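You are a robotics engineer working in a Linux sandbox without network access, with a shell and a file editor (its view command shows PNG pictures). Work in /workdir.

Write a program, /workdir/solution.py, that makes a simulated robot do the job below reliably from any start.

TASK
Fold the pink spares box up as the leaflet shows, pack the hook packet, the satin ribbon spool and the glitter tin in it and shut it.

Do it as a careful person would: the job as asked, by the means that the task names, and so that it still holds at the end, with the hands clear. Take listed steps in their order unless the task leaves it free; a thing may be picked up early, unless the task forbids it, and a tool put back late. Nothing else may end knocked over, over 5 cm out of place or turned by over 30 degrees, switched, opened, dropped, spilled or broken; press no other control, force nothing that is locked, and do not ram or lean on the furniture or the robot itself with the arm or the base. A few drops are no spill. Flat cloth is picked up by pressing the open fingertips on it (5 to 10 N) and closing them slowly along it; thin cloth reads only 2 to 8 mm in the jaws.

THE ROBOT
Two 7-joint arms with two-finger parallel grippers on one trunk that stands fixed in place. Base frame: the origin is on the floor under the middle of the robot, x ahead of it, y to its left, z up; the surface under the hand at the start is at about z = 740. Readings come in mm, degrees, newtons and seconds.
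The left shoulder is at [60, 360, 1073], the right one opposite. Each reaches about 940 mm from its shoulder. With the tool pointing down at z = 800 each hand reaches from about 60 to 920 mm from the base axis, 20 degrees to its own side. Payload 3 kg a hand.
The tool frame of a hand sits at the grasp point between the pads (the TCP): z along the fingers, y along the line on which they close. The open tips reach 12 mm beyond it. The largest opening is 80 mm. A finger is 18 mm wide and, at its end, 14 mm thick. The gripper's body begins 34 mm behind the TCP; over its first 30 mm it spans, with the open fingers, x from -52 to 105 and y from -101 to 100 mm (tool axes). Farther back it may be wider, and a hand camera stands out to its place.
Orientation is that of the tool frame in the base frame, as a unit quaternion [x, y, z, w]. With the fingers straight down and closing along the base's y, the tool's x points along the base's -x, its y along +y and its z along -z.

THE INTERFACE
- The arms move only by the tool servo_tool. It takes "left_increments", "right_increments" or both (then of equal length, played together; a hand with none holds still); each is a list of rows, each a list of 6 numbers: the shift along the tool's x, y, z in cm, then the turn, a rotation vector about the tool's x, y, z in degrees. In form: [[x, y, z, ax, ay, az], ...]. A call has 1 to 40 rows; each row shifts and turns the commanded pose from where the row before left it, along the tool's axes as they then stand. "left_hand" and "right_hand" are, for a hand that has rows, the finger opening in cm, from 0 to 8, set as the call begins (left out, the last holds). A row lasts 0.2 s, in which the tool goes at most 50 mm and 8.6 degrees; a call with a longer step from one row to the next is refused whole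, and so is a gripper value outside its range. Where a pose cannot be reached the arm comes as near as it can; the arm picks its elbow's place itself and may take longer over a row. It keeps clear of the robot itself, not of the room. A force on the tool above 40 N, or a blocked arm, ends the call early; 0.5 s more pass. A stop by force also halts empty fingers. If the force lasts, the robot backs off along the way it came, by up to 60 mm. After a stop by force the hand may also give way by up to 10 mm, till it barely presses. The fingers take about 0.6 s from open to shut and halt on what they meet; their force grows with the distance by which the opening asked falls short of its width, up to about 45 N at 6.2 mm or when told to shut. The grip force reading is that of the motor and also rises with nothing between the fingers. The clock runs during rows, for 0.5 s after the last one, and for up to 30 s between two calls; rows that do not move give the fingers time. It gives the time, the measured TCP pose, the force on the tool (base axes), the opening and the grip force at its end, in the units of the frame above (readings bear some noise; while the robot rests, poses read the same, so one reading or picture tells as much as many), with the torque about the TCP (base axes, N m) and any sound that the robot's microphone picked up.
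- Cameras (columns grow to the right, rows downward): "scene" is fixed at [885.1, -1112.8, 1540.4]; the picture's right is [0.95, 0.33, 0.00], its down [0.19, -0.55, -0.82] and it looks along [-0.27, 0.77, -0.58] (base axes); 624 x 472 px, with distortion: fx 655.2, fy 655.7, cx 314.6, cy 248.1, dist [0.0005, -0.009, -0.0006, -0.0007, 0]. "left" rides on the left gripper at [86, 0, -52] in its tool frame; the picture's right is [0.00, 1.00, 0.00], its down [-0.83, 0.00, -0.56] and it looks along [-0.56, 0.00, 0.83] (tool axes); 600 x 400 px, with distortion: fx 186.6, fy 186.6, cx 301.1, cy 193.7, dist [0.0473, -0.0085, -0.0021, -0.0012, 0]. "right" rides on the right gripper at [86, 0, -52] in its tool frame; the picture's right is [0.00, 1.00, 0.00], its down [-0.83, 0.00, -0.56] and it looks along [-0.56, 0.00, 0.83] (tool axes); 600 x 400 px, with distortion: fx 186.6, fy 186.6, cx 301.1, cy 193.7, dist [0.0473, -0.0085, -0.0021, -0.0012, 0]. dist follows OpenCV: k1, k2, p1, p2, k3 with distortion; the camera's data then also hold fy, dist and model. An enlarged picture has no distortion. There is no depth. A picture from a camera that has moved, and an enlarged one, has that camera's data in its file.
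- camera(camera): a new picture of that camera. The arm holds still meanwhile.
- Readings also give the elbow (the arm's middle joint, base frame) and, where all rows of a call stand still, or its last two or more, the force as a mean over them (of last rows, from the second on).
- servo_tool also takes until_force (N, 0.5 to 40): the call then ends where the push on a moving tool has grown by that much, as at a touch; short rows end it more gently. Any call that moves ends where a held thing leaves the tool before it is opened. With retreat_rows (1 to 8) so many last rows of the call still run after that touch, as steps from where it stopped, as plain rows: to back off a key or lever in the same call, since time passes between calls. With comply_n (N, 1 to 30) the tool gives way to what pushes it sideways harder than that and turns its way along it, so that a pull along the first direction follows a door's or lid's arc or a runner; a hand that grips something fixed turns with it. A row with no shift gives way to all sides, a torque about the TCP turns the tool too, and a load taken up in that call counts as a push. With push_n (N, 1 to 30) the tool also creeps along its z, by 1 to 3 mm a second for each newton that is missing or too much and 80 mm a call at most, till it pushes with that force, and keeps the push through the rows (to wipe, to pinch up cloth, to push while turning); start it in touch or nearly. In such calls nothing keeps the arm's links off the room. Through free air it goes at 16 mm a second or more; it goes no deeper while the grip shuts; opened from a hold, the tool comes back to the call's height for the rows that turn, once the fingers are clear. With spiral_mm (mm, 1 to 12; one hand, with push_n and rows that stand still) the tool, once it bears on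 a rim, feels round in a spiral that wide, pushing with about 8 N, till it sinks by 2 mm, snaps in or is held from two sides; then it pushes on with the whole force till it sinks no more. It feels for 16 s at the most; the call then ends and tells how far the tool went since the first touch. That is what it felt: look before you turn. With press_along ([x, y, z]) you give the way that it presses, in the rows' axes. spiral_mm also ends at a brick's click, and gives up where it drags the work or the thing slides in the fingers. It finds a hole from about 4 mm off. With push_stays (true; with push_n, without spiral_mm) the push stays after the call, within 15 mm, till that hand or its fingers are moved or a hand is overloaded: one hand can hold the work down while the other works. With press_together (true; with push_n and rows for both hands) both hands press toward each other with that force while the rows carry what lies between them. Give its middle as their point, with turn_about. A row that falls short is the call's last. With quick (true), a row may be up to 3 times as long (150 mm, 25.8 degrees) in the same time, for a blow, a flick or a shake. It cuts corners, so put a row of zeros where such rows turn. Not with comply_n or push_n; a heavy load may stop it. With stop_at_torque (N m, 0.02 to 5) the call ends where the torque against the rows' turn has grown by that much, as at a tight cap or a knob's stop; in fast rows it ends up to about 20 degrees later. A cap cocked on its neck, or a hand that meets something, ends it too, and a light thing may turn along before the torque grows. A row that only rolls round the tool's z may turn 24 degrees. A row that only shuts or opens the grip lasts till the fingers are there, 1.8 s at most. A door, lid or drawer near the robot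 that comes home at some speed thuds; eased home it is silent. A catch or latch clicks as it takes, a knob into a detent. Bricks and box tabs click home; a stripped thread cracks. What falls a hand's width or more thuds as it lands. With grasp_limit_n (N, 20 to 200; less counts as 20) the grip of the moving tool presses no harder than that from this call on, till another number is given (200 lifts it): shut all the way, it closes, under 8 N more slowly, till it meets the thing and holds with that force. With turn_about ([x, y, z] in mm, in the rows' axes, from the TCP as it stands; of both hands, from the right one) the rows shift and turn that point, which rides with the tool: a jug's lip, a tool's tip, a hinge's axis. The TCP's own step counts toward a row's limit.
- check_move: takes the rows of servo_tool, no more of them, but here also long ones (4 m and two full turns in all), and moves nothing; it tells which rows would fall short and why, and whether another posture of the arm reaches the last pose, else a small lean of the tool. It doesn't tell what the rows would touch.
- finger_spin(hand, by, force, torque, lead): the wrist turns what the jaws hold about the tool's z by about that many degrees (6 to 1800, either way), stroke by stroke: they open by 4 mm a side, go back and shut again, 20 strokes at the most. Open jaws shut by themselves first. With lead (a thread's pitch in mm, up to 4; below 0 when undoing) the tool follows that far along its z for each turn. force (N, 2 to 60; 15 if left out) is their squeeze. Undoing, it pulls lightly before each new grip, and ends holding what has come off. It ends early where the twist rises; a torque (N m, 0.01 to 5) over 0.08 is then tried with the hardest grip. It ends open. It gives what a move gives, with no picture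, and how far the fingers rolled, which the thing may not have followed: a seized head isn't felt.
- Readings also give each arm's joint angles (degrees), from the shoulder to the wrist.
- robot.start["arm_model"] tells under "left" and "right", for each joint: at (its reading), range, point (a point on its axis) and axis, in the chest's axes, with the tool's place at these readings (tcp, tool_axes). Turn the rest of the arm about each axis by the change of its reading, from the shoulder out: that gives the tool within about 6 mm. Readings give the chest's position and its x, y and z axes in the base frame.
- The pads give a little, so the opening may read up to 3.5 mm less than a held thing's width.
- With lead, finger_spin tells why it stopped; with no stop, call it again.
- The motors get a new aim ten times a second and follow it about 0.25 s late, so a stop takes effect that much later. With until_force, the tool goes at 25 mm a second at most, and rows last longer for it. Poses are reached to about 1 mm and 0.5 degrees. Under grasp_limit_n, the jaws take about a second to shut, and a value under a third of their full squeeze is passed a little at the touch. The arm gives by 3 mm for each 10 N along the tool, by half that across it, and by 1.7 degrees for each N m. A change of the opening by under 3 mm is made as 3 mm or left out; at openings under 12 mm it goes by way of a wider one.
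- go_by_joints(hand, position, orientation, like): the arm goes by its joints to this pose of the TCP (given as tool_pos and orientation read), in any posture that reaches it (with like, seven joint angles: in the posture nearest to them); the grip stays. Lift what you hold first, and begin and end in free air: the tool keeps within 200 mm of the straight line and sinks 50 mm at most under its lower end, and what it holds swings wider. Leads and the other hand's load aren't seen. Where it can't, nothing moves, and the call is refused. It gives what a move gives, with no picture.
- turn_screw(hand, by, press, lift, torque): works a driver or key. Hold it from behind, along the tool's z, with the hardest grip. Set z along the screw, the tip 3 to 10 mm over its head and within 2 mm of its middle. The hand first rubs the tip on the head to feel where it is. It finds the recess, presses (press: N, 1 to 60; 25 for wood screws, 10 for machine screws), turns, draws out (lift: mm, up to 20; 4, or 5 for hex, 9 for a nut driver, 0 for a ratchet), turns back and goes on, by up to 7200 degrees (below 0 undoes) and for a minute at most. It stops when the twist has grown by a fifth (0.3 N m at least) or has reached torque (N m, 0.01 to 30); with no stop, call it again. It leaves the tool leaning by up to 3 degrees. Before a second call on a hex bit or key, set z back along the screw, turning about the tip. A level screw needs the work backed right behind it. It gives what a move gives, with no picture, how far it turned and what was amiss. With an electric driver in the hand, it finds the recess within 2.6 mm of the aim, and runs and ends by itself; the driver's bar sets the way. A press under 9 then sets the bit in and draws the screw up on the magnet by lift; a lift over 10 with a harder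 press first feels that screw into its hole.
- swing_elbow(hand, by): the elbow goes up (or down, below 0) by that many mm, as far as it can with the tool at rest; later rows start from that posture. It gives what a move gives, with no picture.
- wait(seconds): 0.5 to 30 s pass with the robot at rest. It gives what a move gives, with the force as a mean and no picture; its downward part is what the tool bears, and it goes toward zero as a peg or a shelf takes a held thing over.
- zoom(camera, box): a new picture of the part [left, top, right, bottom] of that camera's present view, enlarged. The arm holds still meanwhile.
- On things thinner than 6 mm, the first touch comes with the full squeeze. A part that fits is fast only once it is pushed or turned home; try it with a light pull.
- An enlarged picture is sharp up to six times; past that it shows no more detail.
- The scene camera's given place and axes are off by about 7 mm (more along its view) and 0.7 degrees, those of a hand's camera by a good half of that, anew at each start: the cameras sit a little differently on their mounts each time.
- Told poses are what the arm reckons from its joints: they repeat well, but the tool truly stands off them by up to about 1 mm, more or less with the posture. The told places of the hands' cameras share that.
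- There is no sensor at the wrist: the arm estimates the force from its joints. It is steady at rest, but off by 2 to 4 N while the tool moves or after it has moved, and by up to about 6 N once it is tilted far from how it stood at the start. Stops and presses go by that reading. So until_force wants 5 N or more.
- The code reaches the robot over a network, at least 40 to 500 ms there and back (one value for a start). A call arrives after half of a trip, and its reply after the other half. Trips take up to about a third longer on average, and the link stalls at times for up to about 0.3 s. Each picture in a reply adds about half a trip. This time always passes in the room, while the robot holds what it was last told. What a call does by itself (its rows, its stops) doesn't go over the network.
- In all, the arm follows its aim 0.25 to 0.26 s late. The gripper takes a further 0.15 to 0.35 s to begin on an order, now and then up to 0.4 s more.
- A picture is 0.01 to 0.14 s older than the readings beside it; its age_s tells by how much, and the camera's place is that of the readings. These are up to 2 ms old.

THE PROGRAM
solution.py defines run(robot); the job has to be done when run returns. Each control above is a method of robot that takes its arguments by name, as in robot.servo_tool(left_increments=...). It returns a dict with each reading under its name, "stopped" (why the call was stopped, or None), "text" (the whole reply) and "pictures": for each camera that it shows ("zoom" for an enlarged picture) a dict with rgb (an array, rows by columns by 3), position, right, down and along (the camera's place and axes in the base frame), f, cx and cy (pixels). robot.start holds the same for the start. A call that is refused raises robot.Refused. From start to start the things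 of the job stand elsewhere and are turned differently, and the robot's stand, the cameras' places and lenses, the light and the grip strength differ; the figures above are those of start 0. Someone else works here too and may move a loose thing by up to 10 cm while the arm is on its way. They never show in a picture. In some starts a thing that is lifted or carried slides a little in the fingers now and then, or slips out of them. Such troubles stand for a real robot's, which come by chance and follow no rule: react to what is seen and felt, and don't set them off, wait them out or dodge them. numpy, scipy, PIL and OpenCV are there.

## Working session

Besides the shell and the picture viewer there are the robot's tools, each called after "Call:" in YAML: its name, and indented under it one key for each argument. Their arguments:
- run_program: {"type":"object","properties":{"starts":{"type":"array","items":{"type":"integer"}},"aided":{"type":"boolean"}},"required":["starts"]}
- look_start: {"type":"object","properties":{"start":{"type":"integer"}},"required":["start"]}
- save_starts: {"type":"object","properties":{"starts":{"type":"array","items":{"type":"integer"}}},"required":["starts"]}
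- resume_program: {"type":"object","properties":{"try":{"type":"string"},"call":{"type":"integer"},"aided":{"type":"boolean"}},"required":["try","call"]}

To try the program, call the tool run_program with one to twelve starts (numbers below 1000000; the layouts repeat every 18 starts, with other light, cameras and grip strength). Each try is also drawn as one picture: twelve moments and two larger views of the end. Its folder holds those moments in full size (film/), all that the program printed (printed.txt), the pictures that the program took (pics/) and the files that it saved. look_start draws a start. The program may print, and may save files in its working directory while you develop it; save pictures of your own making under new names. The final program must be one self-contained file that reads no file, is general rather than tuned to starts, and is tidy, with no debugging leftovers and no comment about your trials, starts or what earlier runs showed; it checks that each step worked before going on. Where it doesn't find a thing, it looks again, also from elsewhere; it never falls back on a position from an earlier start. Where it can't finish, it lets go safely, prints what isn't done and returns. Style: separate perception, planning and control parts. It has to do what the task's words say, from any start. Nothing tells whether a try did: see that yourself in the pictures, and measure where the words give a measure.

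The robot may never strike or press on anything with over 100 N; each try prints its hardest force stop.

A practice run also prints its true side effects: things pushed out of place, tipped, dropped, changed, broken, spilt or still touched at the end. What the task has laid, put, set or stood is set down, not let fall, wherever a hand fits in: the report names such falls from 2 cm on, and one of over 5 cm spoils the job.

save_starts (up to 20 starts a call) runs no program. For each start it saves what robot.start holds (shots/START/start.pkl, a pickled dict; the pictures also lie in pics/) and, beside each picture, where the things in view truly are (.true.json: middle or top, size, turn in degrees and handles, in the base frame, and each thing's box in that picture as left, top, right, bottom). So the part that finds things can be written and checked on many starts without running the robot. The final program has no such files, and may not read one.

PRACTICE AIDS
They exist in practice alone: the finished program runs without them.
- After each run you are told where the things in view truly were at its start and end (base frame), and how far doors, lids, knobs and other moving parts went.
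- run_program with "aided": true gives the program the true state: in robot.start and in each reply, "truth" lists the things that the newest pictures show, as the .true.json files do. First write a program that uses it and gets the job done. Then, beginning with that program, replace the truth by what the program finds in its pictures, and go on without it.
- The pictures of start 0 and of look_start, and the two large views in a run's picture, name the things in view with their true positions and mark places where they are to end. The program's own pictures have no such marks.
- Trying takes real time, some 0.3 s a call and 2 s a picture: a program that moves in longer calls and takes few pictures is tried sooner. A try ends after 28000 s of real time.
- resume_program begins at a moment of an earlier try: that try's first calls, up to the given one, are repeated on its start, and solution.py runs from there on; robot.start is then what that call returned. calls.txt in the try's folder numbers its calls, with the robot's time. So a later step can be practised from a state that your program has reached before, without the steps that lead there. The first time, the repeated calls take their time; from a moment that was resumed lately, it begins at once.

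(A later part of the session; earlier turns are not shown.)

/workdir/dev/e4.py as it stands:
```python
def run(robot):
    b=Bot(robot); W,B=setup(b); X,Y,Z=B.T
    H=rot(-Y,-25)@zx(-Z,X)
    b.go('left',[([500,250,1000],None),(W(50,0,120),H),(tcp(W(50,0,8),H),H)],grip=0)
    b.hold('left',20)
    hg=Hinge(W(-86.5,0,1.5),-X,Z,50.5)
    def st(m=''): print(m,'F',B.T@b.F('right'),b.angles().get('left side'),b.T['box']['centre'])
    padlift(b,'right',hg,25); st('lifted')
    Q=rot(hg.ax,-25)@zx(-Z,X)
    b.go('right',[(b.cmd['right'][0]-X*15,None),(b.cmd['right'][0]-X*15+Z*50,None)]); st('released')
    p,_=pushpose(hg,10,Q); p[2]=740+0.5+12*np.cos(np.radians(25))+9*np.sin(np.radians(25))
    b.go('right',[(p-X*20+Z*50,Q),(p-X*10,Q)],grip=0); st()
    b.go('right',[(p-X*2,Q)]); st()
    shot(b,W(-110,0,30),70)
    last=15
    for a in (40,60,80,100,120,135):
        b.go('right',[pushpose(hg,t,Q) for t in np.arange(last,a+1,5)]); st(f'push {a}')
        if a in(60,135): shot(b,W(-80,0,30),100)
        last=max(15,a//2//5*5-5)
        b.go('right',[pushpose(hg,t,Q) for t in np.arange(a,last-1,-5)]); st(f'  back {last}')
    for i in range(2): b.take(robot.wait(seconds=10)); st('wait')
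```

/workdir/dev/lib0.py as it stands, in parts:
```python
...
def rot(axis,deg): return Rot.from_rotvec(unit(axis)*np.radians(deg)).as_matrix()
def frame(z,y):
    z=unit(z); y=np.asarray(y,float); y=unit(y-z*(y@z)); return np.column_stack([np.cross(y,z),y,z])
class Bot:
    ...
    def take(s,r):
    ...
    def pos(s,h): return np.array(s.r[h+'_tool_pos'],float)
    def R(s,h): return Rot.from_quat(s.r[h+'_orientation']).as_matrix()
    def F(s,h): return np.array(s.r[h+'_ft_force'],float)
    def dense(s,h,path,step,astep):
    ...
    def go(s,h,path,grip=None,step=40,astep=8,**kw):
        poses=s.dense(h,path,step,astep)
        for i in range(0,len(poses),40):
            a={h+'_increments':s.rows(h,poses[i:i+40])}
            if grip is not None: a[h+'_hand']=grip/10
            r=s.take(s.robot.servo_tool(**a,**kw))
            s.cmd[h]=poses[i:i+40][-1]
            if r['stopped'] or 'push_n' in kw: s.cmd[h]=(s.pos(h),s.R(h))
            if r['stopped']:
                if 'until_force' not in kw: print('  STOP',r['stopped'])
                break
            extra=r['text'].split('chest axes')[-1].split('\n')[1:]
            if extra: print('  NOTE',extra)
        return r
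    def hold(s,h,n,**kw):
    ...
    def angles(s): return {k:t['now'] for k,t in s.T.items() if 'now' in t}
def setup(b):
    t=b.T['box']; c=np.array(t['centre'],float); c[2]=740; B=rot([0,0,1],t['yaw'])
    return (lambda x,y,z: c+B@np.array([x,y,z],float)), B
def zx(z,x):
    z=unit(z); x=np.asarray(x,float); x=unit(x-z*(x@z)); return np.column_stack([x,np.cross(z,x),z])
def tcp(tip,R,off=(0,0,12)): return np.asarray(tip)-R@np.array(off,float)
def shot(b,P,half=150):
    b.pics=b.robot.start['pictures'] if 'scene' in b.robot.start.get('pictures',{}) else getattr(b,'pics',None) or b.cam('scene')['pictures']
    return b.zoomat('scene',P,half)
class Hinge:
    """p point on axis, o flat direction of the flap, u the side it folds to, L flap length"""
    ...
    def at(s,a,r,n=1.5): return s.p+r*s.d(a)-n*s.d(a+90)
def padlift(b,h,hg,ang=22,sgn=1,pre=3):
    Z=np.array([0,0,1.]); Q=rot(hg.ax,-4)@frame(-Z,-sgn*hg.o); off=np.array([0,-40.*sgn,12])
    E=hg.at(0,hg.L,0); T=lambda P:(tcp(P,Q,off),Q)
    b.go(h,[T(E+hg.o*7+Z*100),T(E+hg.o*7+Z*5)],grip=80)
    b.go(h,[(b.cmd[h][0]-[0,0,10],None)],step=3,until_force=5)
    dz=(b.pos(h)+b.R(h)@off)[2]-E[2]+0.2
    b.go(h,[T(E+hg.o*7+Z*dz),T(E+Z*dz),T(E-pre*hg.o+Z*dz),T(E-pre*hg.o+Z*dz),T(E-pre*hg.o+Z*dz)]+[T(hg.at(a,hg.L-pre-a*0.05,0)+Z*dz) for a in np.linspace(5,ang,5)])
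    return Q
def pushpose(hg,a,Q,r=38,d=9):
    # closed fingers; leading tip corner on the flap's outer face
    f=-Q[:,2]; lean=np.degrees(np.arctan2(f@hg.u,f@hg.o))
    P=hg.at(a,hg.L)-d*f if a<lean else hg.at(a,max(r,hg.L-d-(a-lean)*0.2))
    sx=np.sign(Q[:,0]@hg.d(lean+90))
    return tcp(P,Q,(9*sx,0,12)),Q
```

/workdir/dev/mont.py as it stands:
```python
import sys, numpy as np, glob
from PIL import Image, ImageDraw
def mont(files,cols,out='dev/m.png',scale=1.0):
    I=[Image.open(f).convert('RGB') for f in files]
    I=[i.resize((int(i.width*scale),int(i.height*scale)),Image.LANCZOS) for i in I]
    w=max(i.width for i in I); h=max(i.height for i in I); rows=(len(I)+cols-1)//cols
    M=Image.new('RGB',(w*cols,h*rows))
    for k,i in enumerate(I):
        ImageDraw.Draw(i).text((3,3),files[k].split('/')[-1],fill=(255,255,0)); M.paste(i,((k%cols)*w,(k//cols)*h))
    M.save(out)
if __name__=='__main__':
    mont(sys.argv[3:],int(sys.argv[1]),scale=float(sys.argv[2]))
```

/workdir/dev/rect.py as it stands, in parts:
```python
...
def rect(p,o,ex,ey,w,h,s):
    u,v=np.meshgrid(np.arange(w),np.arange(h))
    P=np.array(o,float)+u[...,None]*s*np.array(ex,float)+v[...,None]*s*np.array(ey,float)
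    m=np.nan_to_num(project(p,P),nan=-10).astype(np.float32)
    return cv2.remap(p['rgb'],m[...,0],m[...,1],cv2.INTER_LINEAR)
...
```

View /workdir/dev/m.png

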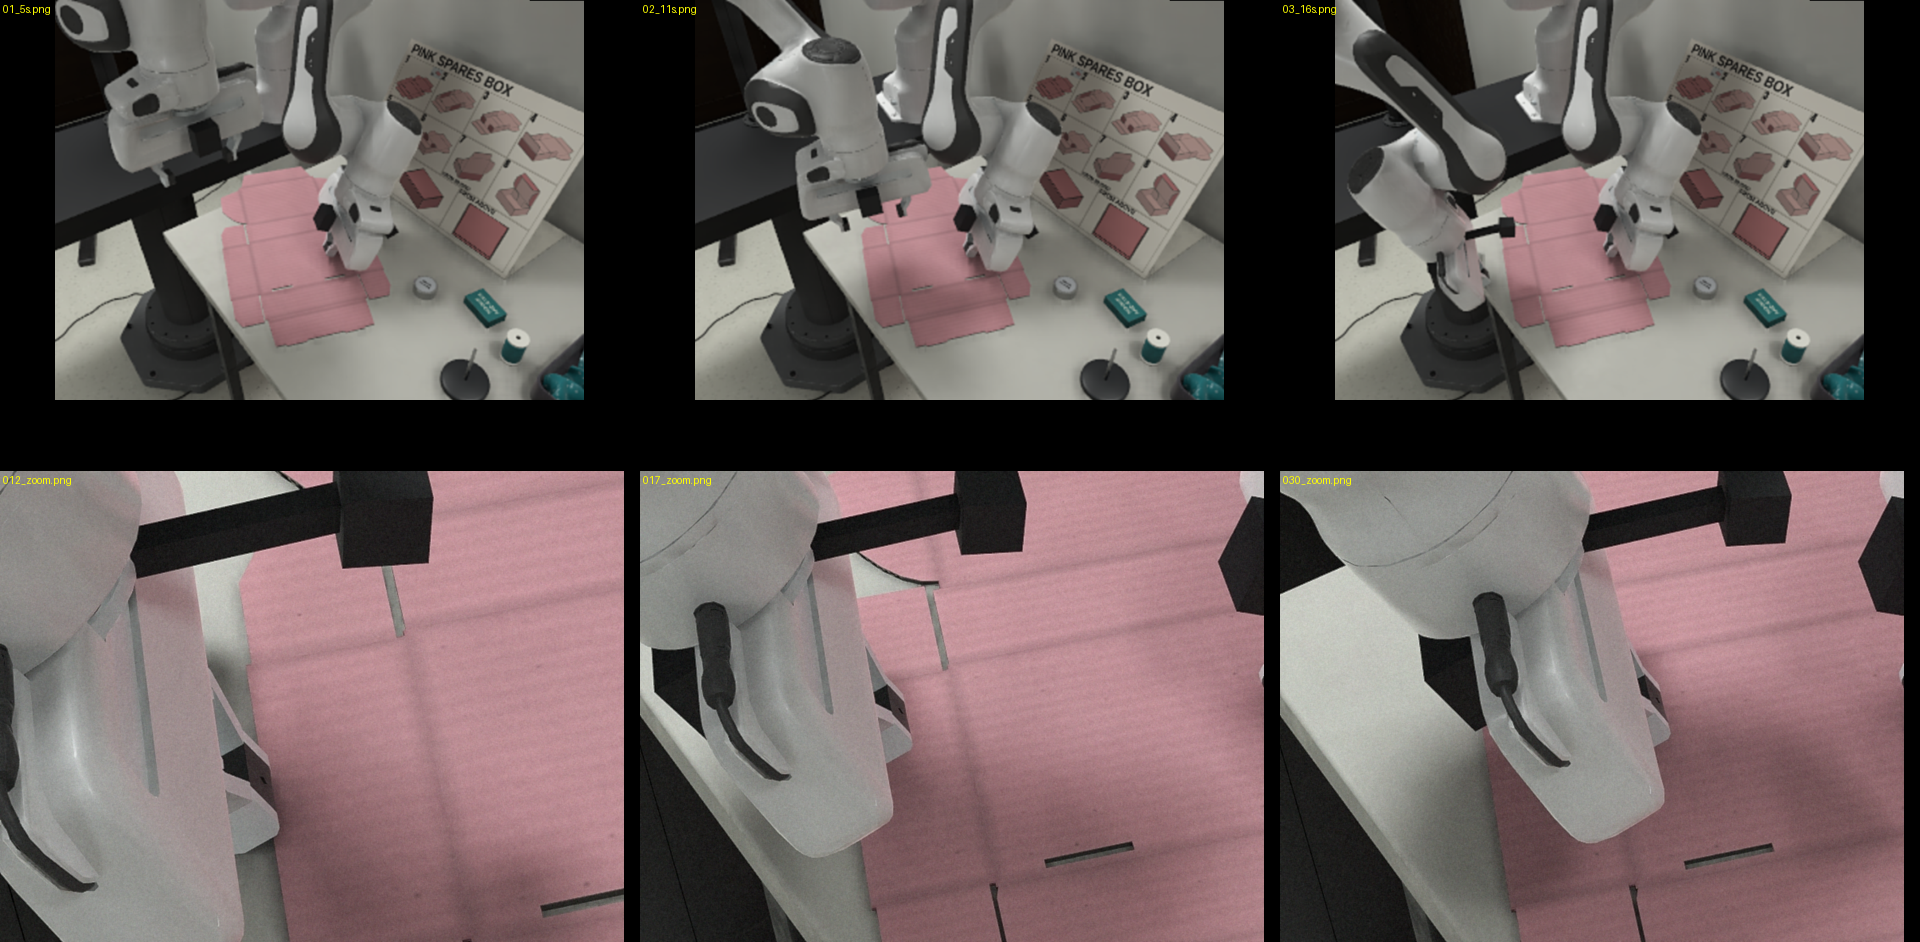

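```bash
cd /workdir && python3 - <<'E'
s=open('dev/lib0.py').read()
s=s.replace("""            s.cmd[h]=poses[i:i+40][-1]
""","""            s.cmd[h]=poses[i:i+40][-1]
            with open('log.txt','a') as f: print(r['time'],h,len(poses[i:i+40]),kw,'cmd',s.cmd[h][0],'at',s.pos(h),'F',s.F(h),'J',r[h+'_joint angles'],r['stopped'],r['text'].split('chest axes')[-1].split('\\n')[1:],{k:v for k,v in s.angles().items() if abs(v)>0.5},file=f)
""")
s=s.replace("""            if extra: print('  NOTE',extra)
""","""            extra=[e for e in extra if not e.startswith('stops so far')]
            if extra: print('  NOTE',extra)
""")
s=s.replace("b.go(h,[T(E+hg.o*7+Z*100),T(E+hg.o*7+Z*5)],grip=80)","b.go(h,[T(E+hg.o*7+Z*100),T(E+hg.o*7+Z*20),T(E+hg.o*7+Z*10),T(E+hg.o*7+Z*5),T(E+hg.o*7+Z*4)],grip=80)")
open('dev/lib0.py','w').write(s)
s=open('dev/e4.py').read()
s=s.replace("b.go('right',[(p-X*20+Z*50,Q),(p-X*10,Q)],grip=0); st()","b.go('right',[(p-X*20+Z*50,Q),(p-X*10+Z*15,Q),(p-X*10+Z*5,Q),(p-X*10+Z*2,Q),(p-X*10+Z,Q)],grip=0); st()")
s=s.replace("padlift(b,'right',hg,25); st('lifted')","padlift(b,'right',hg,25); st('lifted')\n    if b.angles()['left side']<10: print(open('log.txt').read()); return")
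open('dev/e4.py','w').write(s)
E
cat dev/lib0.py dev/e4.py > solution.py
```

```text
(no output)
```

Call:
run_program:
  starts: [1]
  aided: true

```text
start 1: the program ran to its end; ended at 11 s after 5 calls; force stops 0; side effects: spares box is still touched; picture: runs/008_start1/film.png
truly, at the start (base frame, mm): pink spares box middle [542.0, 85.0, 741.0], turned 68.0 degrees; hook packet middle [822.0, 257.0, 749.0], turned 169.0 degrees; pink spares box inside top [540.0, 85.0, 743.0], turned 68.0 degrees; satin ribbon spool middle [524.0, 282.0, 749.0], turned 26.0 degrees; glitter tin middle [732.0, 210.0, 749.0], turned 6.0 degrees; box leaflet middle [590.0, 434.0, 873.0], turned 0.0 degrees; pink spares box left side middle [500.0, -20.0, 741.0], turned to -0.0 degrees (shut 90.0, open 0.0); pink spares box left front ear middle [586.0, -54.0, 741.0], turned to -0.0 degrees (shut 90.0, open 0.0); pink spares box left back ear middle [415.0, 15.0, 741.0], turned to 0.0 degrees (shut 90.0, open 0.0); pink spares box front wall middle [627.0, 50.0, 741.0], turned to -0.0 degrees (shut 90.0, open 0.0); pink spares box wall top middle [654.0, 39.0, 741.0], turned to -0.0 degrees (shut 90.0, open 0.0); pink spares box inner wall middle [680.0, 29.0, 741.0], turned to -0.0 degrees (shut 90.0, open 0.0); pink spares box back wall middle [456.0, 119.0, 741.0], turned to -0.0 degrees (shut 90.0, open 0.0); pink spares box left lid wing middle [335.0, 59.0, 741.0], turned to 0.0 degrees (shut 90.0, open 0.0); pink spares box lid middle [375.0, 151.0, 741.0], turned to -0.0 degrees (shut 90.0, open 0.0); pink spares box right side middle [583.0, 189.0, 741.0], turned to -0.0 degrees (shut 90.0, open 0.0)
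truly, at the end (base frame, mm): pink spares box middle [542.0, 84.0, 741.0], turned 68.0 degrees; hook packet middle [822.0, 257.0, 749.0], turned 169.0 degrees; pink spares box inside top [540.0, 85.0, 743.0], turned 68.0 degrees; satin ribbon spool middle [524.0, 282.0, 749.0], turned 26.0 degrees; glitter tin middle [732.0, 210.0, 749.0], turned 6.0 degrees; pink spares box right side middle [584.0, 189.0, 741.0], turned to 0.1 degrees (shut 90.0, open 0.0); pink spares box front wall middle [628.0, 50.0, 742.0], turned to 0.0 degrees (shut 90.0, open 0.0); pink spares box right front ear middle [670.0, 154.0, 742.0], turned to 0.0 degrees (shut 90.0, open 0.0); pink spares box back wall middle [456.0, 119.0, 741.0], turned to 0.1 degrees (shut 90.0, open 0.0); pink spares box right back ear middle [499.0, 223.0, 741.0], turned to 0.1 degrees (shut 90.0, open 0.0); pink spares box left side middle [500.0, -20.0, 742.0], turned to 0.0 degrees (shut 90.0, open 0.0); pink spares box wall top middle [655.0, 39.0, 742.0], turned to -0.0 degrees (shut 90.0, open 0.0); pink spares box inner wall middle [681.0, 29.0, 742.0], turned to -0.0 degrees (shut 90.0, open 0.0); pink spares box left front ear middle [586.0, -54.0, 742.0], turned to -0.0 degrees (shut 90.0, open 0.0); pink spares box left back ear middle [415.0, 15.0, 741.0], turned to 0.0 degrees (shut 90.0, open 0.0); pink spares box lid middle [376.0, 151.0, 742.0], turned to -0.0 degrees (shut 90.0, open 0.0)
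truly, parts that move: pink spares box left side turns from 90 (shut) to 0 (open) degrees: -0 at the start, -0 to -0 on the way, 0 at the end; pink spares box left front ear turns from 90 (shut) to 0 (open) degrees: -0 at the start, -0 to -0 on the way, -0 at the end; pink spares box left back ear turns from 90 (shut) to 0 (open) degrees: 0 at the start, 0 to 0 on the way, 0 at the end; pink spares box front wall turns from 90 (shut) to 0 (open) degrees: -0 at the start, -0 to -0 on the way, 0 at the end; pink spares box wall top turns from 90 (shut) to 0 (open) degrees: -0 at the start, -0 to -0 on the way, -0 at the end; pink spares box inner wall turns from 90 (shut) to 0 (open) degrees: -0 at the start, -0 to -0 on the way, -0 at the end; pink spares box back wall turns from 90 (shut) to 0 (open) degrees: -0 at the start, -0 to 0.1 on the way, 0.1 at the end; pink spares box left lid wing turns from 90 (shut) to 0 (open) degrees: 0 at the start, 0 to 0 on the way, 0 at the end
lifted F [-0.4  0.2 -0.4] 0.0 [542.0, 84.0, 741.0]
5.3 left 23 {} cmd [562.6 136.1 758.9] at [562.6 135.3 759. ] F [2.  0.2 2.4] J [3.7, 36.0, 16.3, 121.5, 32.5, 29.9, -124.2] None [] {}
6.8 left 4 {'push_n': 20, 'push_stays': True, 'press_along': [0.4226182617406995, -1.9045696225804694e-17, 0.90630778703665]} cmd [562.6 136.1 758.9] at [562.7 135.5 757.3] F [-5.7  3.3 21.7] J [3.8, 36.3, 16.3, 121.4, 32.4, 29.6, -124.1] None [] {}
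8.4 right 9 {} cmd [502.7 -12.3 760.3] at [503.6 -17.9 871.4] F [0.4 0.2 1.2] J [32.5, 18.7, 4.8, 127.4, 0.6, 31.0, 56.2] None [] {}
10.0 right 4 {'until_force': 5} cmd [502.7 -12.3 750.3] at [503.4 -18.2 861.6] F [0.4 0.3 0.6] J [32.5, 19.9, 4.8, 127.5, 0.5, 29.7, 56.2] None [] {}
10.9 right 12 {} cmd [508.5   2.2 881.7] at [502.8 -18.  873.6] F [-0.3 -0.3 -0.4] J [32.4, 18.4, 4.9, 127.5, 0.6, 31.2, 56.1] None [] {}
```

```bash
cd /workdir && cat > dev/e5.py <<'E'
def run(robot):
    b=Bot(robot); W,B=setup(b); X,Y,Z=B.T
    hg=Hinge(W(-86.5,0,1.5),-X,Z,50.5); sgn=1; h='right'
    Q=rot(hg.ax,-4)@frame(-Z,-sgn*hg.o); off=np.array([0,-40.*sgn,12])
    E=hg.at(0,hg.L,0); T=lambda P:(tcp(P,Q,off),Q)
    path=[T(E+hg.o*7+Z*100),T(E+hg.o*7+Z*20),T(E+hg.o*7+Z*10),T(E+hg.o*7+Z*5),T(E+hg.o*7+Z*4)]
    rows=b.rows(h,b.dense(h,path,40,8)); print(np.array(rows))
    print(robot.check_move(right_increments=rows))
    r=b.go(h,path,grip=80); print({k:v for k,v in r.items() if k not in('truth','text') and 'left' not in k}); print(r['text'][-500:])
E
cat dev/lib0.py dev/e5.py > solution.py
```

```text
(no output)
```

Call:
resume_program:
  try: "008_start1"
  call: 2
  aided: true

```text
start 1: the program ran to its end; ended at 9 s after 2 calls; force stops 0; side effects: spares box is still touched; picture: runs/009_start1/film.png
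truly, at the start (base frame, mm): pink spares box middle [542.0, 85.0, 741.0], turned 68.0 degrees; hook packet middle [822.0, 257.0, 749.0], turned 169.0 degrees; pink spares box inside top [540.0, 85.0, 743.0], turned 68.0 degrees; satin ribbon spool middle [524.0, 282.0, 749.0], turned 26.0 degrees; glitter tin middle [732.0, 210.0, 749.0], turned 6.0 degrees; box leaflet middle [590.0, 434.0, 873.0], turned 0.0 degrees; pink spares box left side middle [500.0, -20.0, 741.0], turned to -0.0 degrees (shut 90.0, open 0.0); pink spares box left front ear middle [586.0, -54.0, 741.0], turned to -0.0 degrees (shut 90.0, open 0.0); pink spares box left back ear middle [415.0, 15.0, 741.0], turned to 0.0 degrees (shut 90.0, open 0.0); pink spares box front wall middle [627.0, 50.0, 741.0], turned to -0.0 degrees (shut 90.0, open 0.0); pink spares box wall top middle [654.0, 39.0, 741.0], turned to -0.0 degrees (shut 90.0, open 0.0); pink spares box inner wall middle [680.0, 29.0, 741.0], turned to -0.0 degrees (shut 90.0, open 0.0); pink spares box back wall middle [456.0, 119.0, 741.0], turned to -0.0 degrees (shut 90.0, open 0.0); pink spares box left lid wing middle [335.0, 59.0, 741.0], turned to 0.0 degrees (shut 90.0, open 0.0); pink spares box lid middle [375.0, 151.0, 741.0], turned to -0.0 degrees (shut 90.0, open 0.0); pink spares box right side middle [583.0, 189.0, 741.0], turned to -0.0 degrees (shut 90.0, open 0.0)
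truly, at the end (base frame, mm): pink spares box middle [542.0, 84.0, 741.0], turned 68.0 degrees; hook packet middle [822.0, 257.0, 749.0], turned 169.0 degrees; pink spares box inside top [540.0, 85.0, 743.0], turned 68.0 degrees; satin ribbon spool middle [524.0, 282.0, 749.0], turned 26.0 degrees; glitter tin middle [732.0, 210.0, 749.0], turned 6.0 degrees; pink spares box right side middle [584.0, 189.0, 741.0], turned to 0.1 degrees (shut 90.0, open 0.0); pink spares box front wall middle [628.0, 50.0, 742.0], turned to 0.0 degrees (shut 90.0, open 0.0); pink spares box right front ear middle [670.0, 154.0, 742.0], turned to 0.0 degrees (shut 90.0, open 0.0); pink spares box back wall middle [456.0, 119.0, 741.0], turned to 0.1 degrees (shut 90.0, open 0.0); pink spares box right back ear middle [499.0, 223.0, 742.0], turned to 0.1 degrees (shut 90.0, open 0.0); pink spares box left side middle [500.0, -20.0, 742.0], turned to 0.0 degrees (shut 90.0, open 0.0); pink spares box wall top middle [654.0, 39.0, 742.0], turned to -0.0 degrees (shut 90.0, open 0.0); pink spares box left front ear middle [586.0, -54.0, 742.0], turned to -0.0 degrees (shut 90.0, open 0.0); pink spares box inner wall middle [681.0, 29.0, 742.0], turned to -0.0 degrees (shut 90.0, open 0.0); pink spares box left back ear middle [415.0, 15.0, 742.0], turned to 0.0 degrees (shut 90.0, open 0.0); pink spares box lid middle [376.0, 151.0, 742.0], turned to -0.0 degrees (shut 90.0, open 0.0)
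truly, parts that move: pink spares box left side turns from 90 (shut) to 0 (open) degrees: -0 at the start, -0 to -0 on the way, 0 at the end; pink spares box left front ear turns from 90 (shut) to 0 (open) degrees: -0 at the start, -0 to -0 on the way, -0 at the end; pink spares box left back ear turns from 90 (shut) to 0 (open) degrees: 0 at the start, 0 to 0 on the way, 0 at the end; pink spares box front wall turns from 90 (shut) to 0 (open) degrees: -0 at the start, -0 to -0 on the way, 0 at the end; pink spares box wall top turns from 90 (shut) to 0 (open) degrees: -0 at the start, -0 to -0 on the way, -0 at the end; pink spares box inner wall turns from 90 (shut) to 0 (open) degrees: -0 at the start, -0 to -0 on the way, -0 at the end; pink spares box back wall turns from 90 (shut) to 0 (open) degrees: -0 at the start, -0 to 0.1 on the way, 0.1 at the end; pink spares box left lid wing turns from 90 (shut) to 0 (open) degrees: 0 at the start, 0 to 0 on the way, 0 at the end
, 'now': 0.0, 'shut_open': [90.0, 0.0]}, {'name': 'pink spares box wall top', 'centre': [654.0, 39.0, 742.0], 'moves': 'turns', 'axis': [-0.37, -0.93, 0.0], 'pivot': [651.0, 41.0, 742.0], 'now': -0.0, 'shut_open': [90.0, 0.0]}, {'name': 'pink spares box inner wall', 'centre': [681.0, 29.0, 742.0], 'handles': [[696.0, 22.0, 742.0]], 'moves': 'turns', 'axis': [-0.37, -0.93, 0.0], 'pivot': [657.0, 38.0, 742.0], 'now': -0.0, 'shut_open': [90.0, 0.0]}, {'name': 'pink spares box left side', 'centre': [500.0, -20.0, 742.0], 'moves': 'turns', 'axis': [-0.93, 0.37, 0.0], 'pivot': [509.0, 4.0, 741.0], 'now': 0.0, 'shut_open': [90.0, 0.0]}, {'name': 'pink spares box lid', 'centre': [375.0, 151.0, 742.0], 'moves': 'turns', 'axis': [0.37, 0.93, 0.0], 'pivot': [433.0, 128.0, 742.0], 'now': -0.0, 'shut_open':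 [90.0, 0.0]}, {'name': 'pink spares box right lid wing', 'centre': [410.0, 246.0, 742.0], 'handles': [[405.0, 266.0, 742.0]], 'moves': 'turns', 'axis': [0.93, -0.37, 0.0], 'pivot': [406.0, 227.0, 742.0], 'now': 0.0, 'shut_open': [90.0, 0.0]}, {'name': 'pink spares box left front ear', 'centre': [586.0, -54.0, 742.0], 'handles': [[611.0, -53.0, 742.0]], 'moves': 'turns', 'axis': [-0.37, -0.93, 0.0], 'pivot': [558.0, -44.0, 742.0], 'now': -0.0, 'shut_open': [90.0, 0.0]}], 'pictures': {}}
{'stopped': None, 'time': 8.6, 'right_tool_pos': [504.6, -18.3, 873.6], 'right_orientation': [0.169, 0.985, 0.028, 0.007], 'right_ft_force': [-0.1, 0.7, 1.2], 'right_moment': [0.17, 0.15, -0.11], 'right_grip_width': 80.1, 'right_finger_force': 0.0, 'right_joint angles': [32.5, 18.5, 4.7, 127.3, 0.3, 31.3, 56.2], 'right_elbow': [206.9, -257.9, 1347.0], 'right hand out of reach, approached as far as the arm can': 'row 4 (row 4: the arm would meet the other arm; short by 18.0 mm and 3.0 degrees)', "right joints allow a turn about the tool's z of": [100.0, 0.0], 'chest position': [-0.4, -0.0, 1073.0], 'chest axes': [[1.0, 0.0001, 0.0004], [-0.0001, 1.0, 0.0], [-0.0004, 0.0, 1.0]], 'pictures': {}}
2]
right_moment: [0.17, 0.15, -0.11]
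right_grip_width: 80.1
right_finger_force: 0.0
right_joint angles: [32.5, 18.5, 4.7, 127.3, 0.3, 31.3, 56.2]
right_elbow: [206.9, -257.9, 1347.0]
right hand out of reach, approached as far as the arm can: row 4 (row 4: the arm would meet the other arm; short by 18.0 mm and 3.0 degrees)
right joints allow a turn about the tool's z of: [100.0, 0.0]
chest position: [-0.4, -0.0, 1073.0]
chest axes: [[1.0, 0.0001, 0.0004], [-0.0001, 1.0, 0.0], [-0.0004, 0.0, 1.0]]
```

```bash
cd /workdir && python3 - <<'E'
s=open('dev/lib0.py').read()
s=s.replace("""            if r['stopped'] or 'push_n' in kw: s.cmd[h]=(s.pos(h),s.R(h))
""","""            short=[v for k,v in r.items() if 'out of reach' in k]
            if short: print('  SHORT',h,short)
            if r['stopped'] or short or 'push_n' in kw: s.cmd[h]=(s.pos(h),s.R(h))
            if short: break
""")
s=s.replace("b.go(h,[T(E+hg.o*7+Z*100),T(E+hg.o*7+Z*20),","b.go(h,[T(E+hg.o*50+Z*120),T(E+hg.o*20+Z*40),T(E+hg.o*7+Z*20),")
open('dev/lib0.py','w').write(s)
s=open('dev/e4.py').read()
s=s.replace("(b.cmd['right'][0]-X*15+Z*50,None)","(b.cmd['right'][0]-X*45+Z*30,None)").replace("(p-X*20+Z*50,Q)","(p-X*30+Z*40,Q)")
open('dev/e4.py','w').write(s)
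E
cat dev/lib0.py dev/e4.py > solution.py
```

```text
(no output)
```

Call:
run_program:
  starts: [1]
  aided: true

```text
start 1: the program ran to its end; ended at 14 s after 5 calls; force stops 0; side effects: spares box is still touched; picture: runs/010_start1/film.png
truly, at the start (base frame, mm): pink spares box middle [542.0, 85.0, 741.0], turned 68.0 degrees; hook packet middle [822.0, 257.0, 749.0], turned 169.0 degrees; pink spares box inside top [540.0, 85.0, 743.0], turned 68.0 degrees; satin ribbon spool middle [524.0, 282.0, 749.0], turned 26.0 degrees; glitter tin middle [732.0, 210.0, 749.0], turned 6.0 degrees; box leaflet middle [590.0, 434.0, 873.0], turned 0.0 degrees; pink spares box left side middle [500.0, -20.0, 741.0], turned to -0.0 degrees (shut 90.0, open 0.0); pink spares box left front ear middle [586.0, -54.0, 741.0], turned to -0.0 degrees (shut 90.0, open 0.0); pink spares box left back ear middle [415.0, 15.0, 741.0], turned to 0.0 degrees (shut 90.0, open 0.0); pink spares box front wall middle [627.0, 50.0, 741.0], turned to -0.0 degrees (shut 90.0, open 0.0); pink spares box wall top middle [654.0, 39.0, 741.0], turned to -0.0 degrees (shut 90.0, open 0.0); pink spares box inner wall middle [680.0, 29.0, 741.0], turned to -0.0 degrees (shut 90.0, open 0.0); pink spares box back wall middle [456.0, 119.0, 741.0], turned to -0.0 degrees (shut 90.0, open 0.0); pink spares box left lid wing middle [335.0, 59.0, 741.0], turned to 0.0 degrees (shut 90.0, open 0.0); pink spares box lid middle [375.0, 151.0, 741.0], turned to -0.0 degrees (shut 90.0, open 0.0); pink spares box right side middle [583.0, 189.0, 741.0], turned to -0.0 degrees (shut 90.0, open 0.0)
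truly, at the end (base frame, mm): pink spares box middle [544.0, 86.0, 741.0], turned 68.0 degrees; hook packet middle [822.0, 257.0, 749.0], turned 169.0 degrees; pink spares box inside top [542.0, 87.0, 743.0], turned 68.0 degrees; satin ribbon spool middle [524.0, 282.0, 749.0], turned 26.0 degrees; glitter tin middle [732.0, 210.0, 749.0], turned 6.0 degrees; pink spares box left side middle [501.0, -18.0, 743.0], turned to 3.2 degrees (shut 90.0, open 0.0); pink spares box right side middle [586.0, 190.0, 741.0], turned to 0.1 degrees (shut 90.0, open 0.0); pink spares box left back ear middle [417.0, 17.0, 743.0], turned to 0.0 degrees (shut 90.0, open 0.0); pink spares box left front ear middle [587.0, -52.0, 743.0], turned to 0.0 degrees (shut 90.0, open 0.0); pink spares box front wall middle [629.0, 51.0, 742.0], turned to 0.0 degrees (shut 90.0, open 0.0); pink spares box back wall middle [458.0, 121.0, 741.0], turned to 0.1 degrees (shut 90.0, open 0.0); pink spares box right front ear middle [672.0, 155.0, 742.0], turned to 0.0 degrees (shut 90.0, open 0.0); pink spares box right back ear middle [501.0, 225.0, 742.0], turned to 0.1 degrees (shut 90.0, open 0.0); pink spares box wall top middle [656.0, 40.0, 742.0], turned to -0.0 degrees (shut 90.0, open 0.0); pink spares box inner wall middle [682.0, 30.0, 742.0], turned to -0.0 degrees (shut 90.0, open 0.0); pink spares box left lid wing middle [337.0, 62.0, 742.0], turned to -0.0 degrees (shut 90.0, open 0.0)
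truly, parts that move: pink spares box left side turns from 90 (shut) to 0 (open) degrees: -0 at the start, -0 to 3.2 on the way, 3.2 at the end; pink spares box left front ear turns from 90 (shut) to 0 (open) degrees: -0 at the start, -0 to -0 on the way, 0 at the end; pink spares box left back ear turns from 90 (shut) to 0 (open) degrees: 0 at the start, 0 to 0 on the way, 0 at the end; pink spares box front wall turns from 90 (shut) to 0 (open) degrees: -0 at the start, -0 to -0 on the way, 0 at the end; pink spares box wall top turns from 90 (shut) to 0 (open) degrees: -0 at the start, -0 to -0 on the way, -0 at the end; pink spares box inner wall turns from 90 (shut) to 0 (open) degrees: -0 at the start, -0 to -0 on the way, -0 at the end; pink spares box back wall turns from 90 (shut) to 0 (open) degrees: -0 at the start, -0 to 0.1 on the way, 0.1 at the end; pink spares box left lid wing turns from 90 (shut) to 0 (open) degrees: 0 at the start, 0 to 0 on the way, -0 at the end
lifted F [-0.9 -0.  -0.2] 3.2 [544.0, 86.0, 741.0]
5.3 left 23 {} cmd [562.6 136.1 758.9] at [562.6 135.3 759. ] F [2.  0.2 2.4] J [3.7, 36.0, 16.3, 121.5, 32.5, 29.9, -124.2] None [] {}
6.8 left 4 {'push_n': 20, 'push_stays': True, 'press_along': [0.4226182617406995, -1.9045696225804694e-17, 0.90630778703665]} cmd [562.6 136.1 758.9] at [562.7 135.5 757.3] F [-5.7  3.3 21.7] J [3.8, 36.3, 16.3, 121.4, 32.4, 29.6, -124.1] None [] {}
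9.8 right 11 {} cmd [502.7 -12.3 760.3] at [501.5 -12.5 759.9] F [ 0.3 -0.1  0.8] J [34.1, 34.1, 3.5, 124.6, 0.2, 17.9, 58.8] None [] {}
11.2 right 4 {'until_force': 5} cmd [502.7 -12.3 750.3] at [502.  -12.3 756.1] F [ 0.1 -0.4 -0.1] J [34.2, 34.7, 3.5, 124.3, 0.2, 17.6, 58.8] stopped in row 4 (right hand): the force on the tool changed by as much as was asked; the commanded pose now lies on the row's line, as far along as the tool got ["stopped in row 4 (right hand): the force on the tool changed by as much as was asked; the commanded pose now lies on the row's line, as far along as the tool got"] {}
14.1 right 10 {} cmd [508.5   2.2 775.9] at [509.    1.9 776. ] F [-0.3 -0.8 -0.2] J [35.1, 33.3, 3.4, 122.2, 0.3, 21.1, 59.6] None [] {'left side': 3.2}
```

```bash
cd /workdir && cat > dev/e6.py <<'E'
def run(robot):
    b=Bot(robot); W,B=setup(b); X,Y,Z=B.T; h='right'
    hg=Hinge(W(-86.5,0,1.5),-X,Z,50.5)
    def st(m=''): print(m,'F',B.T@b.F('right'),b.angles().get('left side'),b.T['box']['centre'])
    Q=rot(hg.ax,-4)@frame(-Z,X); off=np.array([0,-40.,12]); T=lambda P:(tcp(P,Q,off),Q)
    E=hg.at(0,hg.L,0); dz=0.3
    b.go(h,[T(E-X*12+Z*20),T(E-X*7+Z*5),T(E-X*7+Z*2),T(E-X*7+Z*dz),T(E-X*7+Z*dz)]); st()
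    b.go(h,[T(E+Z*dz),T(E+2*X+Z*dz),T(E+2*X+Z*dz)]+[T(hg.at(a,hg.L-2-a*0.05,0)+Z*dz) for a in np.linspace(5,30,6)]); st('lifted')
    Q=rot(hg.ax,-25)@zx(-Z,X)
    b.go('right',[(b.cmd['right'][0]-X*15,None),(b.cmd['right'][0]-X*45+Z*30,None)]); st('released')
    p,_=pushpose(hg,10,Q); p[2]=740+0.5+12*np.cos(np.radians(25))+9*np.sin(np.radians(25))
    b.go('right',[(p-X*30+Z*40,Q),(p-X*10+Z*15,Q),(p-X*10+Z*5,Q),(p-X*10+Z*2,Q),(p-X*10+Z,Q)],grip=0); st()
    b.go('right',[(p-X*2,Q)]); st()
    last=15
    for a in (40,60,80,100,120,135):
        b.go('right',[pushpose(hg,t,Q) for t in np.arange(last,a+1,5)]); st(f'push {a}')
        if a in(60,135): shot(b,W(-80,0,30),100)
        last=max(15,a//2//5*5-5)
        b.go('right',[pushpose(hg,t,Q) for t in np.arange(a,last-1,-5)]); st(f'  back {last}')
    for i in range(2): b.take(robot.wait(seconds=10)); st('wait')
E
cat dev/lib0.py dev/e6.py > solution.py
```

```text
(no output)
```

Call:
resume_program:
  try: "010_start1"
  call: 5
  aided: true

```text
start 1: the program ran to its end; ended at 83 s after 22 calls; force stops 0; side effects: spares box is still touched; picture: runs/011_start1/film.png
truly, at the start (base frame, mm): pink spares box middle [542.0, 85.0, 741.0], turned 68.0 degrees; hook packet middle [822.0, 257.0, 749.0], turned 169.0 degrees; pink spares box inside top [540.0, 85.0, 743.0], turned 68.0 degrees; satin ribbon spool middle [524.0, 282.0, 749.0], turned 26.0 degrees; glitter tin middle [732.0, 210.0, 749.0], turned 6.0 degrees; box leaflet middle [590.0, 434.0, 873.0], turned 0.0 degrees; pink spares box left side middle [500.0, -20.0, 741.0], turned to -0.0 degrees (shut 90.0, open 0.0); pink spares box left front ear middle [586.0, -54.0, 741.0], turned to -0.0 degrees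 (shut 90.0, open 0.0); pink spares box left back ear middle [415.0, 15.0, 741.0], turned to 0.0 degrees (shut 90.0, open 0.0); pink spares box front wall middle [627.0, 50.0, 741.0], turned to -0.0 degrees (shut 90.0, open 0.0); pink spares box wall top middle [654.0, 39.0, 741.0], turned to -0.0 degrees (shut 90.0, open 0.0); pink spares box inner wall middle [680.0, 29.0, 741.0], turned to -0.0 degrees (shut 90.0, open 0.0); pink spares box back wall middle [456.0, 119.0, 741.0], turned to -0.0 degrees (shut 90.0, open 0.0); pink spares box left lid wing middle [335.0, 59.0, 741.0], turned to 0.0 degrees (shut 90.0, open 0.0); pink spares box lid middle [375.0, 151.0, 741.0], turned to -0.0 degrees (shut 90.0, open 0.0); pink spares box right side middle [583.0, 189.0, 741.0], turned to -0.0 degrees (shut 90.0, open 0.0)
truly, at the end (base frame, mm): pink spares box middle [545.0, 87.0, 741.0], turned 68.0 degrees; hook packet middle [822.0, 257.0, 749.0], turned 169.0 degrees; pink spares box inside top [544.0, 88.0, 743.0], turned 68.0 degrees; satin ribbon spool middle [524.0, 282.0, 749.0], turned 26.0 degrees; glitter tin middle [732.0, 210.0, 749.0], turned 6.0 degrees; pink spares box left side middle [503.0, -17.0, 745.0], turned to 6.9 degrees (shut 90.0, open 0.0); pink spares box right side middle [587.0, 191.0, 742.0], turned to 0.1 degrees (shut 90.0, open 0.0); pink spares box left back ear middle [418.0, 18.0, 745.0], turned to 0.0 degrees (shut 90.0, open 0.0); pink spares box left front ear middle [589.0, -51.0, 745.0], turned to 0.0 degrees (shut 90.0, open 0.0); pink spares box front wall middle [631.0, 52.0, 742.0], turned to 0.0 degrees (shut 90.0, open 0.0); pink spares box back wall middle [460.0, 122.0, 741.0], turned to 0.1 degrees (shut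 90.0, open 0.0); pink spares box right front ear middle [673.0, 156.0, 742.0], turned to 0.0 degrees (shut 90.0, open 0.0); pink spares box right back ear middle [502.0, 225.0, 742.0], turned to 0.1 degrees (shut 90.0, open 0.0); pink spares box wall top middle [657.0, 41.0, 742.0], turned to -0.0 degrees (shut 90.0, open 0.0); pink spares box inner wall middle [684.0, 31.0, 742.0], turned to -0.0 degrees (shut 90.0, open 0.0); pink spares box left lid wing middle [338.0, 62.0, 742.0], turned to -0.0 degrees (shut 90.0, open 0.0)
truly, parts that move: pink spares box left side turns from 90 (shut) to 0 (open) degrees: -0 at the start, -0 to 28.6 on the way, 6.9 at the end; pink spares box left front ear turns from 90 (shut) to 0 (open) degrees: -0 at the start, -0 to -0 on the way, 0 at the end; pink spares box left back ear turns from 90 (shut) to 0 (open) degrees: 0 at the start, 0 to 0 on the way, 0 at the end; pink spares box front wall turns from 90 (shut) to 0 (open) degrees: -0 at the start, -0 to -0 on the way, 0 at the end; pink spares box wall top turns from 90 (shut) to 0 (open) degrees: -0 at the start, -0 to -0 on the way, -0 at the end; pink spares box inner wall turns from 90 (shut) to 0 (open) degrees: -0 at the start, -0 to -0 on the way, -0 at the end; pink spares box back wall turns from 90 (shut) to 0 (open) degrees: -0 at the start, -0 to 0.1 on the way, 0.1 at the end; pink spares box left lid wing turns from 90 (shut) to 0 (open) degrees: 0 at the start, 0 to 0 on the way, -0 at the end
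 F [ 0.8 -0.   0.4] 3.2 [544.0, 86.0, 741.0]
lifted F [-9.1 -0.4 -0.8] 28.6 [544.0, 86.0, 741.0]
released F [ 0.6 -0.4 -0.2] 8.3 [544.0, 86.0, 741.0]
 F [-0.4  0.5  0.1] 8.3 [544.0, 86.0, 741.0]
 F [-5.8  1.1  1.1] 8.3 [544.0, 87.0, 741.0]
push 40 F [ 0.4 -0.   0.2] 9.4 [545.0, 88.0, 741.0]
  back 15 F [ 3.  -1.3  9.1] 3.0 [545.0, 88.0, 741.0]
push 60 F [ 0.1  0.  -0.3] 6.8 [545.0, 88.0, 741.0]
  back 25 F [1.4 0.2 0.5] 6.8 [545.0, 88.0, 741.0]
push 80 F [ 0.6  0.6 -1.2] 6.8 [545.0, 87.0, 741.0]
  back 35 F [ 0.6 -0.9 -0.4] 6.8 [545.0, 87.0, 741.0]
push 100 F [0.5 0.6 0. ] 6.8 [545.0, 87.0, 741.0]
  back 45 F [ 0.5 -0.4 -0.4] 6.8 [545.0, 87.0, 741.0]
push 120 F [-0.6  0.9  0.7] 6.8 [545.0, 87.0, 741.0]
  back 55 F [1.2 0.4 0.6] 6.8 [545.0, 87.0, 741.0]
push 135 F [ 0.8 -0.1 -0.2] 6.8 [545.0, 87.0, 741.0]
  back 60 F [ 1.1  0.5 -0.5] 6.8 [545.0, 87.0, 741.0]
wait F [ 1.2  0.5 -0.3] 6.9 [545.0, 87.0, 741.0]
wait F [ 1.2  0.6 -0.3] 6.9 [545.0, 87.0, 741.0]
```

```bash
cd /workdir
python3 - <<'E'
s=open('/workdir/dev/e6.py').read()
a=s.index("    Q=rot(hg.ax,-25)@zx(-Z,X)"); 
s=s[:s.index("    Q=rot(hg.ax,-4)")]+'''    QQ=lambda a: rot(hg.ax,-np.interp(a,[15,60],[5,25]))@zx(-Z,X)
    Q=QQ(0)
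    p,_=pushpose(hg,8,Q); p[2]=740+0.5+12*np.cos(np.radians(5))+9*np.sin(np.radians(5))
    b.go('right',[(p-X*30+Z*40,Q),(p-X*10+Z*15,Q),(p-X*10+Z*5,Q),(p-X*10+Z*2,Q),(p-X*10+Z,Q)],grip=0); st()
    b.go('right',[(p+Z*.5,Q)]); st()
    last=15
    pp=lambda t: pushpose(hg,t,QQ(t),d=np.interp(t,[15,50],[9,14]))
    for a in (40,60,80,100,120,135):
        b.go('right',[pp(t) for t in np.arange(last,a+1,5)]); st(f'push {a}')
        if a in(60,135): shot(b,W(-80,0,30),100)
        last=max(15,a-45)
        b.go('right',[pp(t) for t in np.arange(a,last-1,-5)]); st(f'  back {last}')
    for i in range(2): b.take(robot.wait(seconds=10)); st('wait')
    b.go('right',[pp(t) for t in np.arange(last,136,5)]); st(f'push'); b.take(robot.wait(seconds=10))
    b.go('right',[pp(t) for t in np.arange(135,last-1,-5)]); st(f'  back after 10 s')
'''
open('/workdir/dev/e6.py','w').write(s)
E
cat dev/lib0.py dev/e6.py > solution.py; head -10 runs/011_start1/calls.txt
```

```text
1 5.3 s servo_tool
2 6.8 s servo_tool
3 9.8 s servo_tool
4 11.2 s servo_tool
5 14.1 s servo_tool
6 15.8 s servo_tool
7 18.3 s servo_tool
8 19.6 s servo_tool
9 23.5 s servo_tool
10 24.4 s servo_tool
```

Call:
resume_program:
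  try: "011_start1"
  call: 8
  aided: true

```text
start 1: the program ran to its end; ended at 97 s after 22 calls; force stops 0; side effects: spares box is still touched; spares box left side is still touched; picture: runs/012_start1/film.png
truly, at the start (base frame, mm): pink spares box middle [542.0, 85.0, 741.0], turned 68.0 degrees; hook packet middle [822.0, 257.0, 749.0], turned 169.0 degrees; pink spares box inside top [540.0, 85.0, 743.0], turned 68.0 degrees; satin ribbon spool middle [524.0, 282.0, 749.0], turned 26.0 degrees; glitter tin middle [732.0, 210.0, 749.0], turned 6.0 degrees; box leaflet middle [590.0, 434.0, 873.0], turned 0.0 degrees; pink spares box left side middle [500.0, -20.0, 741.0], turned to -0.0 degrees (shut 90.0, open 0.0); pink spares box left front ear middle [586.0, -54.0, 741.0], turned to -0.0 degrees (shut 90.0, open 0.0); pink spares box left back ear middle [415.0, 15.0, 741.0], turned to 0.0 degrees (shut 90.0, open 0.0); pink spares box front wall middle [627.0, 50.0, 741.0], turned to -0.0 degrees (shut 90.0, open 0.0); pink spares box wall top middle [654.0, 39.0, 741.0], turned to -0.0 degrees (shut 90.0, open 0.0); pink spares box inner wall middle [680.0, 29.0, 741.0], turned to -0.0 degrees (shut 90.0, open 0.0); pink spares box back wall middle [456.0, 119.0, 741.0], turned to -0.0 degrees (shut 90.0, open 0.0); pink spares box left lid wing middle [335.0, 59.0, 741.0], turned to 0.0 degrees (shut 90.0, open 0.0); pink spares box lid middle [375.0, 151.0, 741.0], turned to -0.0 degrees (shut 90.0, open 0.0); pink spares box right side middle [583.0, 189.0, 741.0], turned to -0.0 degrees (shut 90.0, open 0.0)
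truly, at the end (base frame, mm): pink spares box middle [546.0, 87.0, 741.0], turned 68.0 degrees; hook packet middle [822.0, 257.0, 749.0], turned 169.0 degrees; pink spares box inside top [544.0, 88.0, 743.0], turned 68.0 degrees; satin ribbon spool middle [524.0, 282.0, 749.0], turned 26.0 degrees; glitter tin middle [732.0, 210.0, 749.0], turned 6.0 degrees; pink spares box left side middle [513.0, 6.0, 767.0], turned to 87.0 degrees (shut 90.0, open 0.0); pink spares box right side middle [587.0, 191.0, 742.0], turned to 0.1 degrees (shut 90.0, open 0.0); pink spares box left back ear middle [428.0, 40.0, 767.0], turned to 0.0 degrees (shut 90.0, open 0.0); pink spares box left front ear middle [599.0, -29.0, 767.0], turned to 0.0 degrees (shut 90.0, open 0.0); pink spares box front wall middle [632.0, 53.0, 742.0], turned to 0.0 degrees (shut 90.0, open 0.0); pink spares box back wall middle [460.0, 121.0, 741.0], turned to 0.1 degrees (shut 90.0, open 0.0); pink spares box right front ear middle [673.0, 157.0, 742.0], turned to 0.0 degrees (shut 90.0, open 0.0); pink spares box right back ear middle [502.0, 225.0, 742.0], turned to 0.1 degrees (shut 90.0, open 0.0); pink spares box wall top middle [658.0, 42.0, 742.0], turned to -0.0 degrees (shut 90.0, open 0.0); pink spares box inner wall middle [685.0, 32.0, 742.0], turned to -0.0 degrees (shut 90.0, open 0.0); pink spares box left lid wing middle [339.0, 61.0, 742.0], turned to -0.0 degrees (shut 90.0, open 0.0)
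truly, parts that move: pink spares box left side turns from 90 (shut) to 0 (open) degrees: -0 at the start, -0 to 131.8 on the way, 87 at the end; pink spares box left front ear turns from 90 (shut) to 0 (open) degrees: -0 at the start, -0 to -0 on the way, 0 at the end; pink spares box left back ear turns from 90 (shut) to 0 (open) degrees: 0 at the start, 0 to 0 on the way, 0 at the end; pink spares box front wall turns from 90 (shut) to 0 (open) degrees: -0 at the start, -0 to -0 on the way, 0 at the end; pink spares box wall top turns from 90 (shut) to 0 (open) degrees: -0 at the start, -0 to -0 on the way, -0 at the end; pink spares box inner wall turns from 90 (shut) to 0 (open) degrees: -0 at the start, -0 to -0 on the way, -0 at the end; pink spares box back wall turns from 90 (shut) to 0 (open) degrees: -0 at the start, -0 to 0.1 on the way, 0.1 at the end; pink spares box left lid wing turns from 90 (shut) to 0 (open) degrees: 0 at the start, 0 to 0 on the way, -0 at the end
 F [-0.7  0.7  0.4] 8.3 [544.0, 86.0, 741.0]
 F [-1.4  1.1  0.6] 8.3 [544.0, 86.0, 741.0]
push 40 F [-12.2   1.2   2.3] 29.9 [545.0, 87.0, 741.0]
  back 15 F [-0.1 -0.4  1.1] 11.9 [545.0, 87.0, 741.0]
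push 60 F [-3.3  0.3  1.1] 55.4 [546.0, 88.0, 741.0]
  back 15 F [ 0.8 -0.4 -0.2] 26.3 [546.0, 88.0, 741.0]
push 80 F [-3.8  0.1 -1.5] 73.3 [546.0, 88.0, 741.0]
  back 35 F [ 0.8  0.2 -0.1] 35.4 [546.0, 88.0, 741.0]
push 100 F [-3.6 -0.1  0.4] 94.5 [546.0, 88.0, 741.0]
  back 55 F [ 0.3 -0.4 -0.5] 51.8 [546.0, 88.0, 741.0]
push 120 F [-3.3 -0.   2.5] 115.2 [546.0, 88.0, 741.0]
  back 75 F [ 0.2  0.9 -0.5] 71.2 [546.0, 88.0, 741.0]
push 135 F [-1.  -0.5  2.7] 129.8 [546.0, 88.0, 741.0]
  back 90 F [-0.   0.1  0.3] 86.6 [546.0, 88.0, 741.0]
wait F [-0.8  0.   0.2] 86.5 [546.0, 87.0, 741.0]
wait F [-0.5 -0.   0.3] 86.7 [546.0, 87.0, 741.0]
push F [-0.9  2.1  3.8] 131.8 [546.0, 87.0, 741.0]
  back after 10 s F [1.3 0.2 0.3] 87.1 [546.0, 87.0, 741.0]
```

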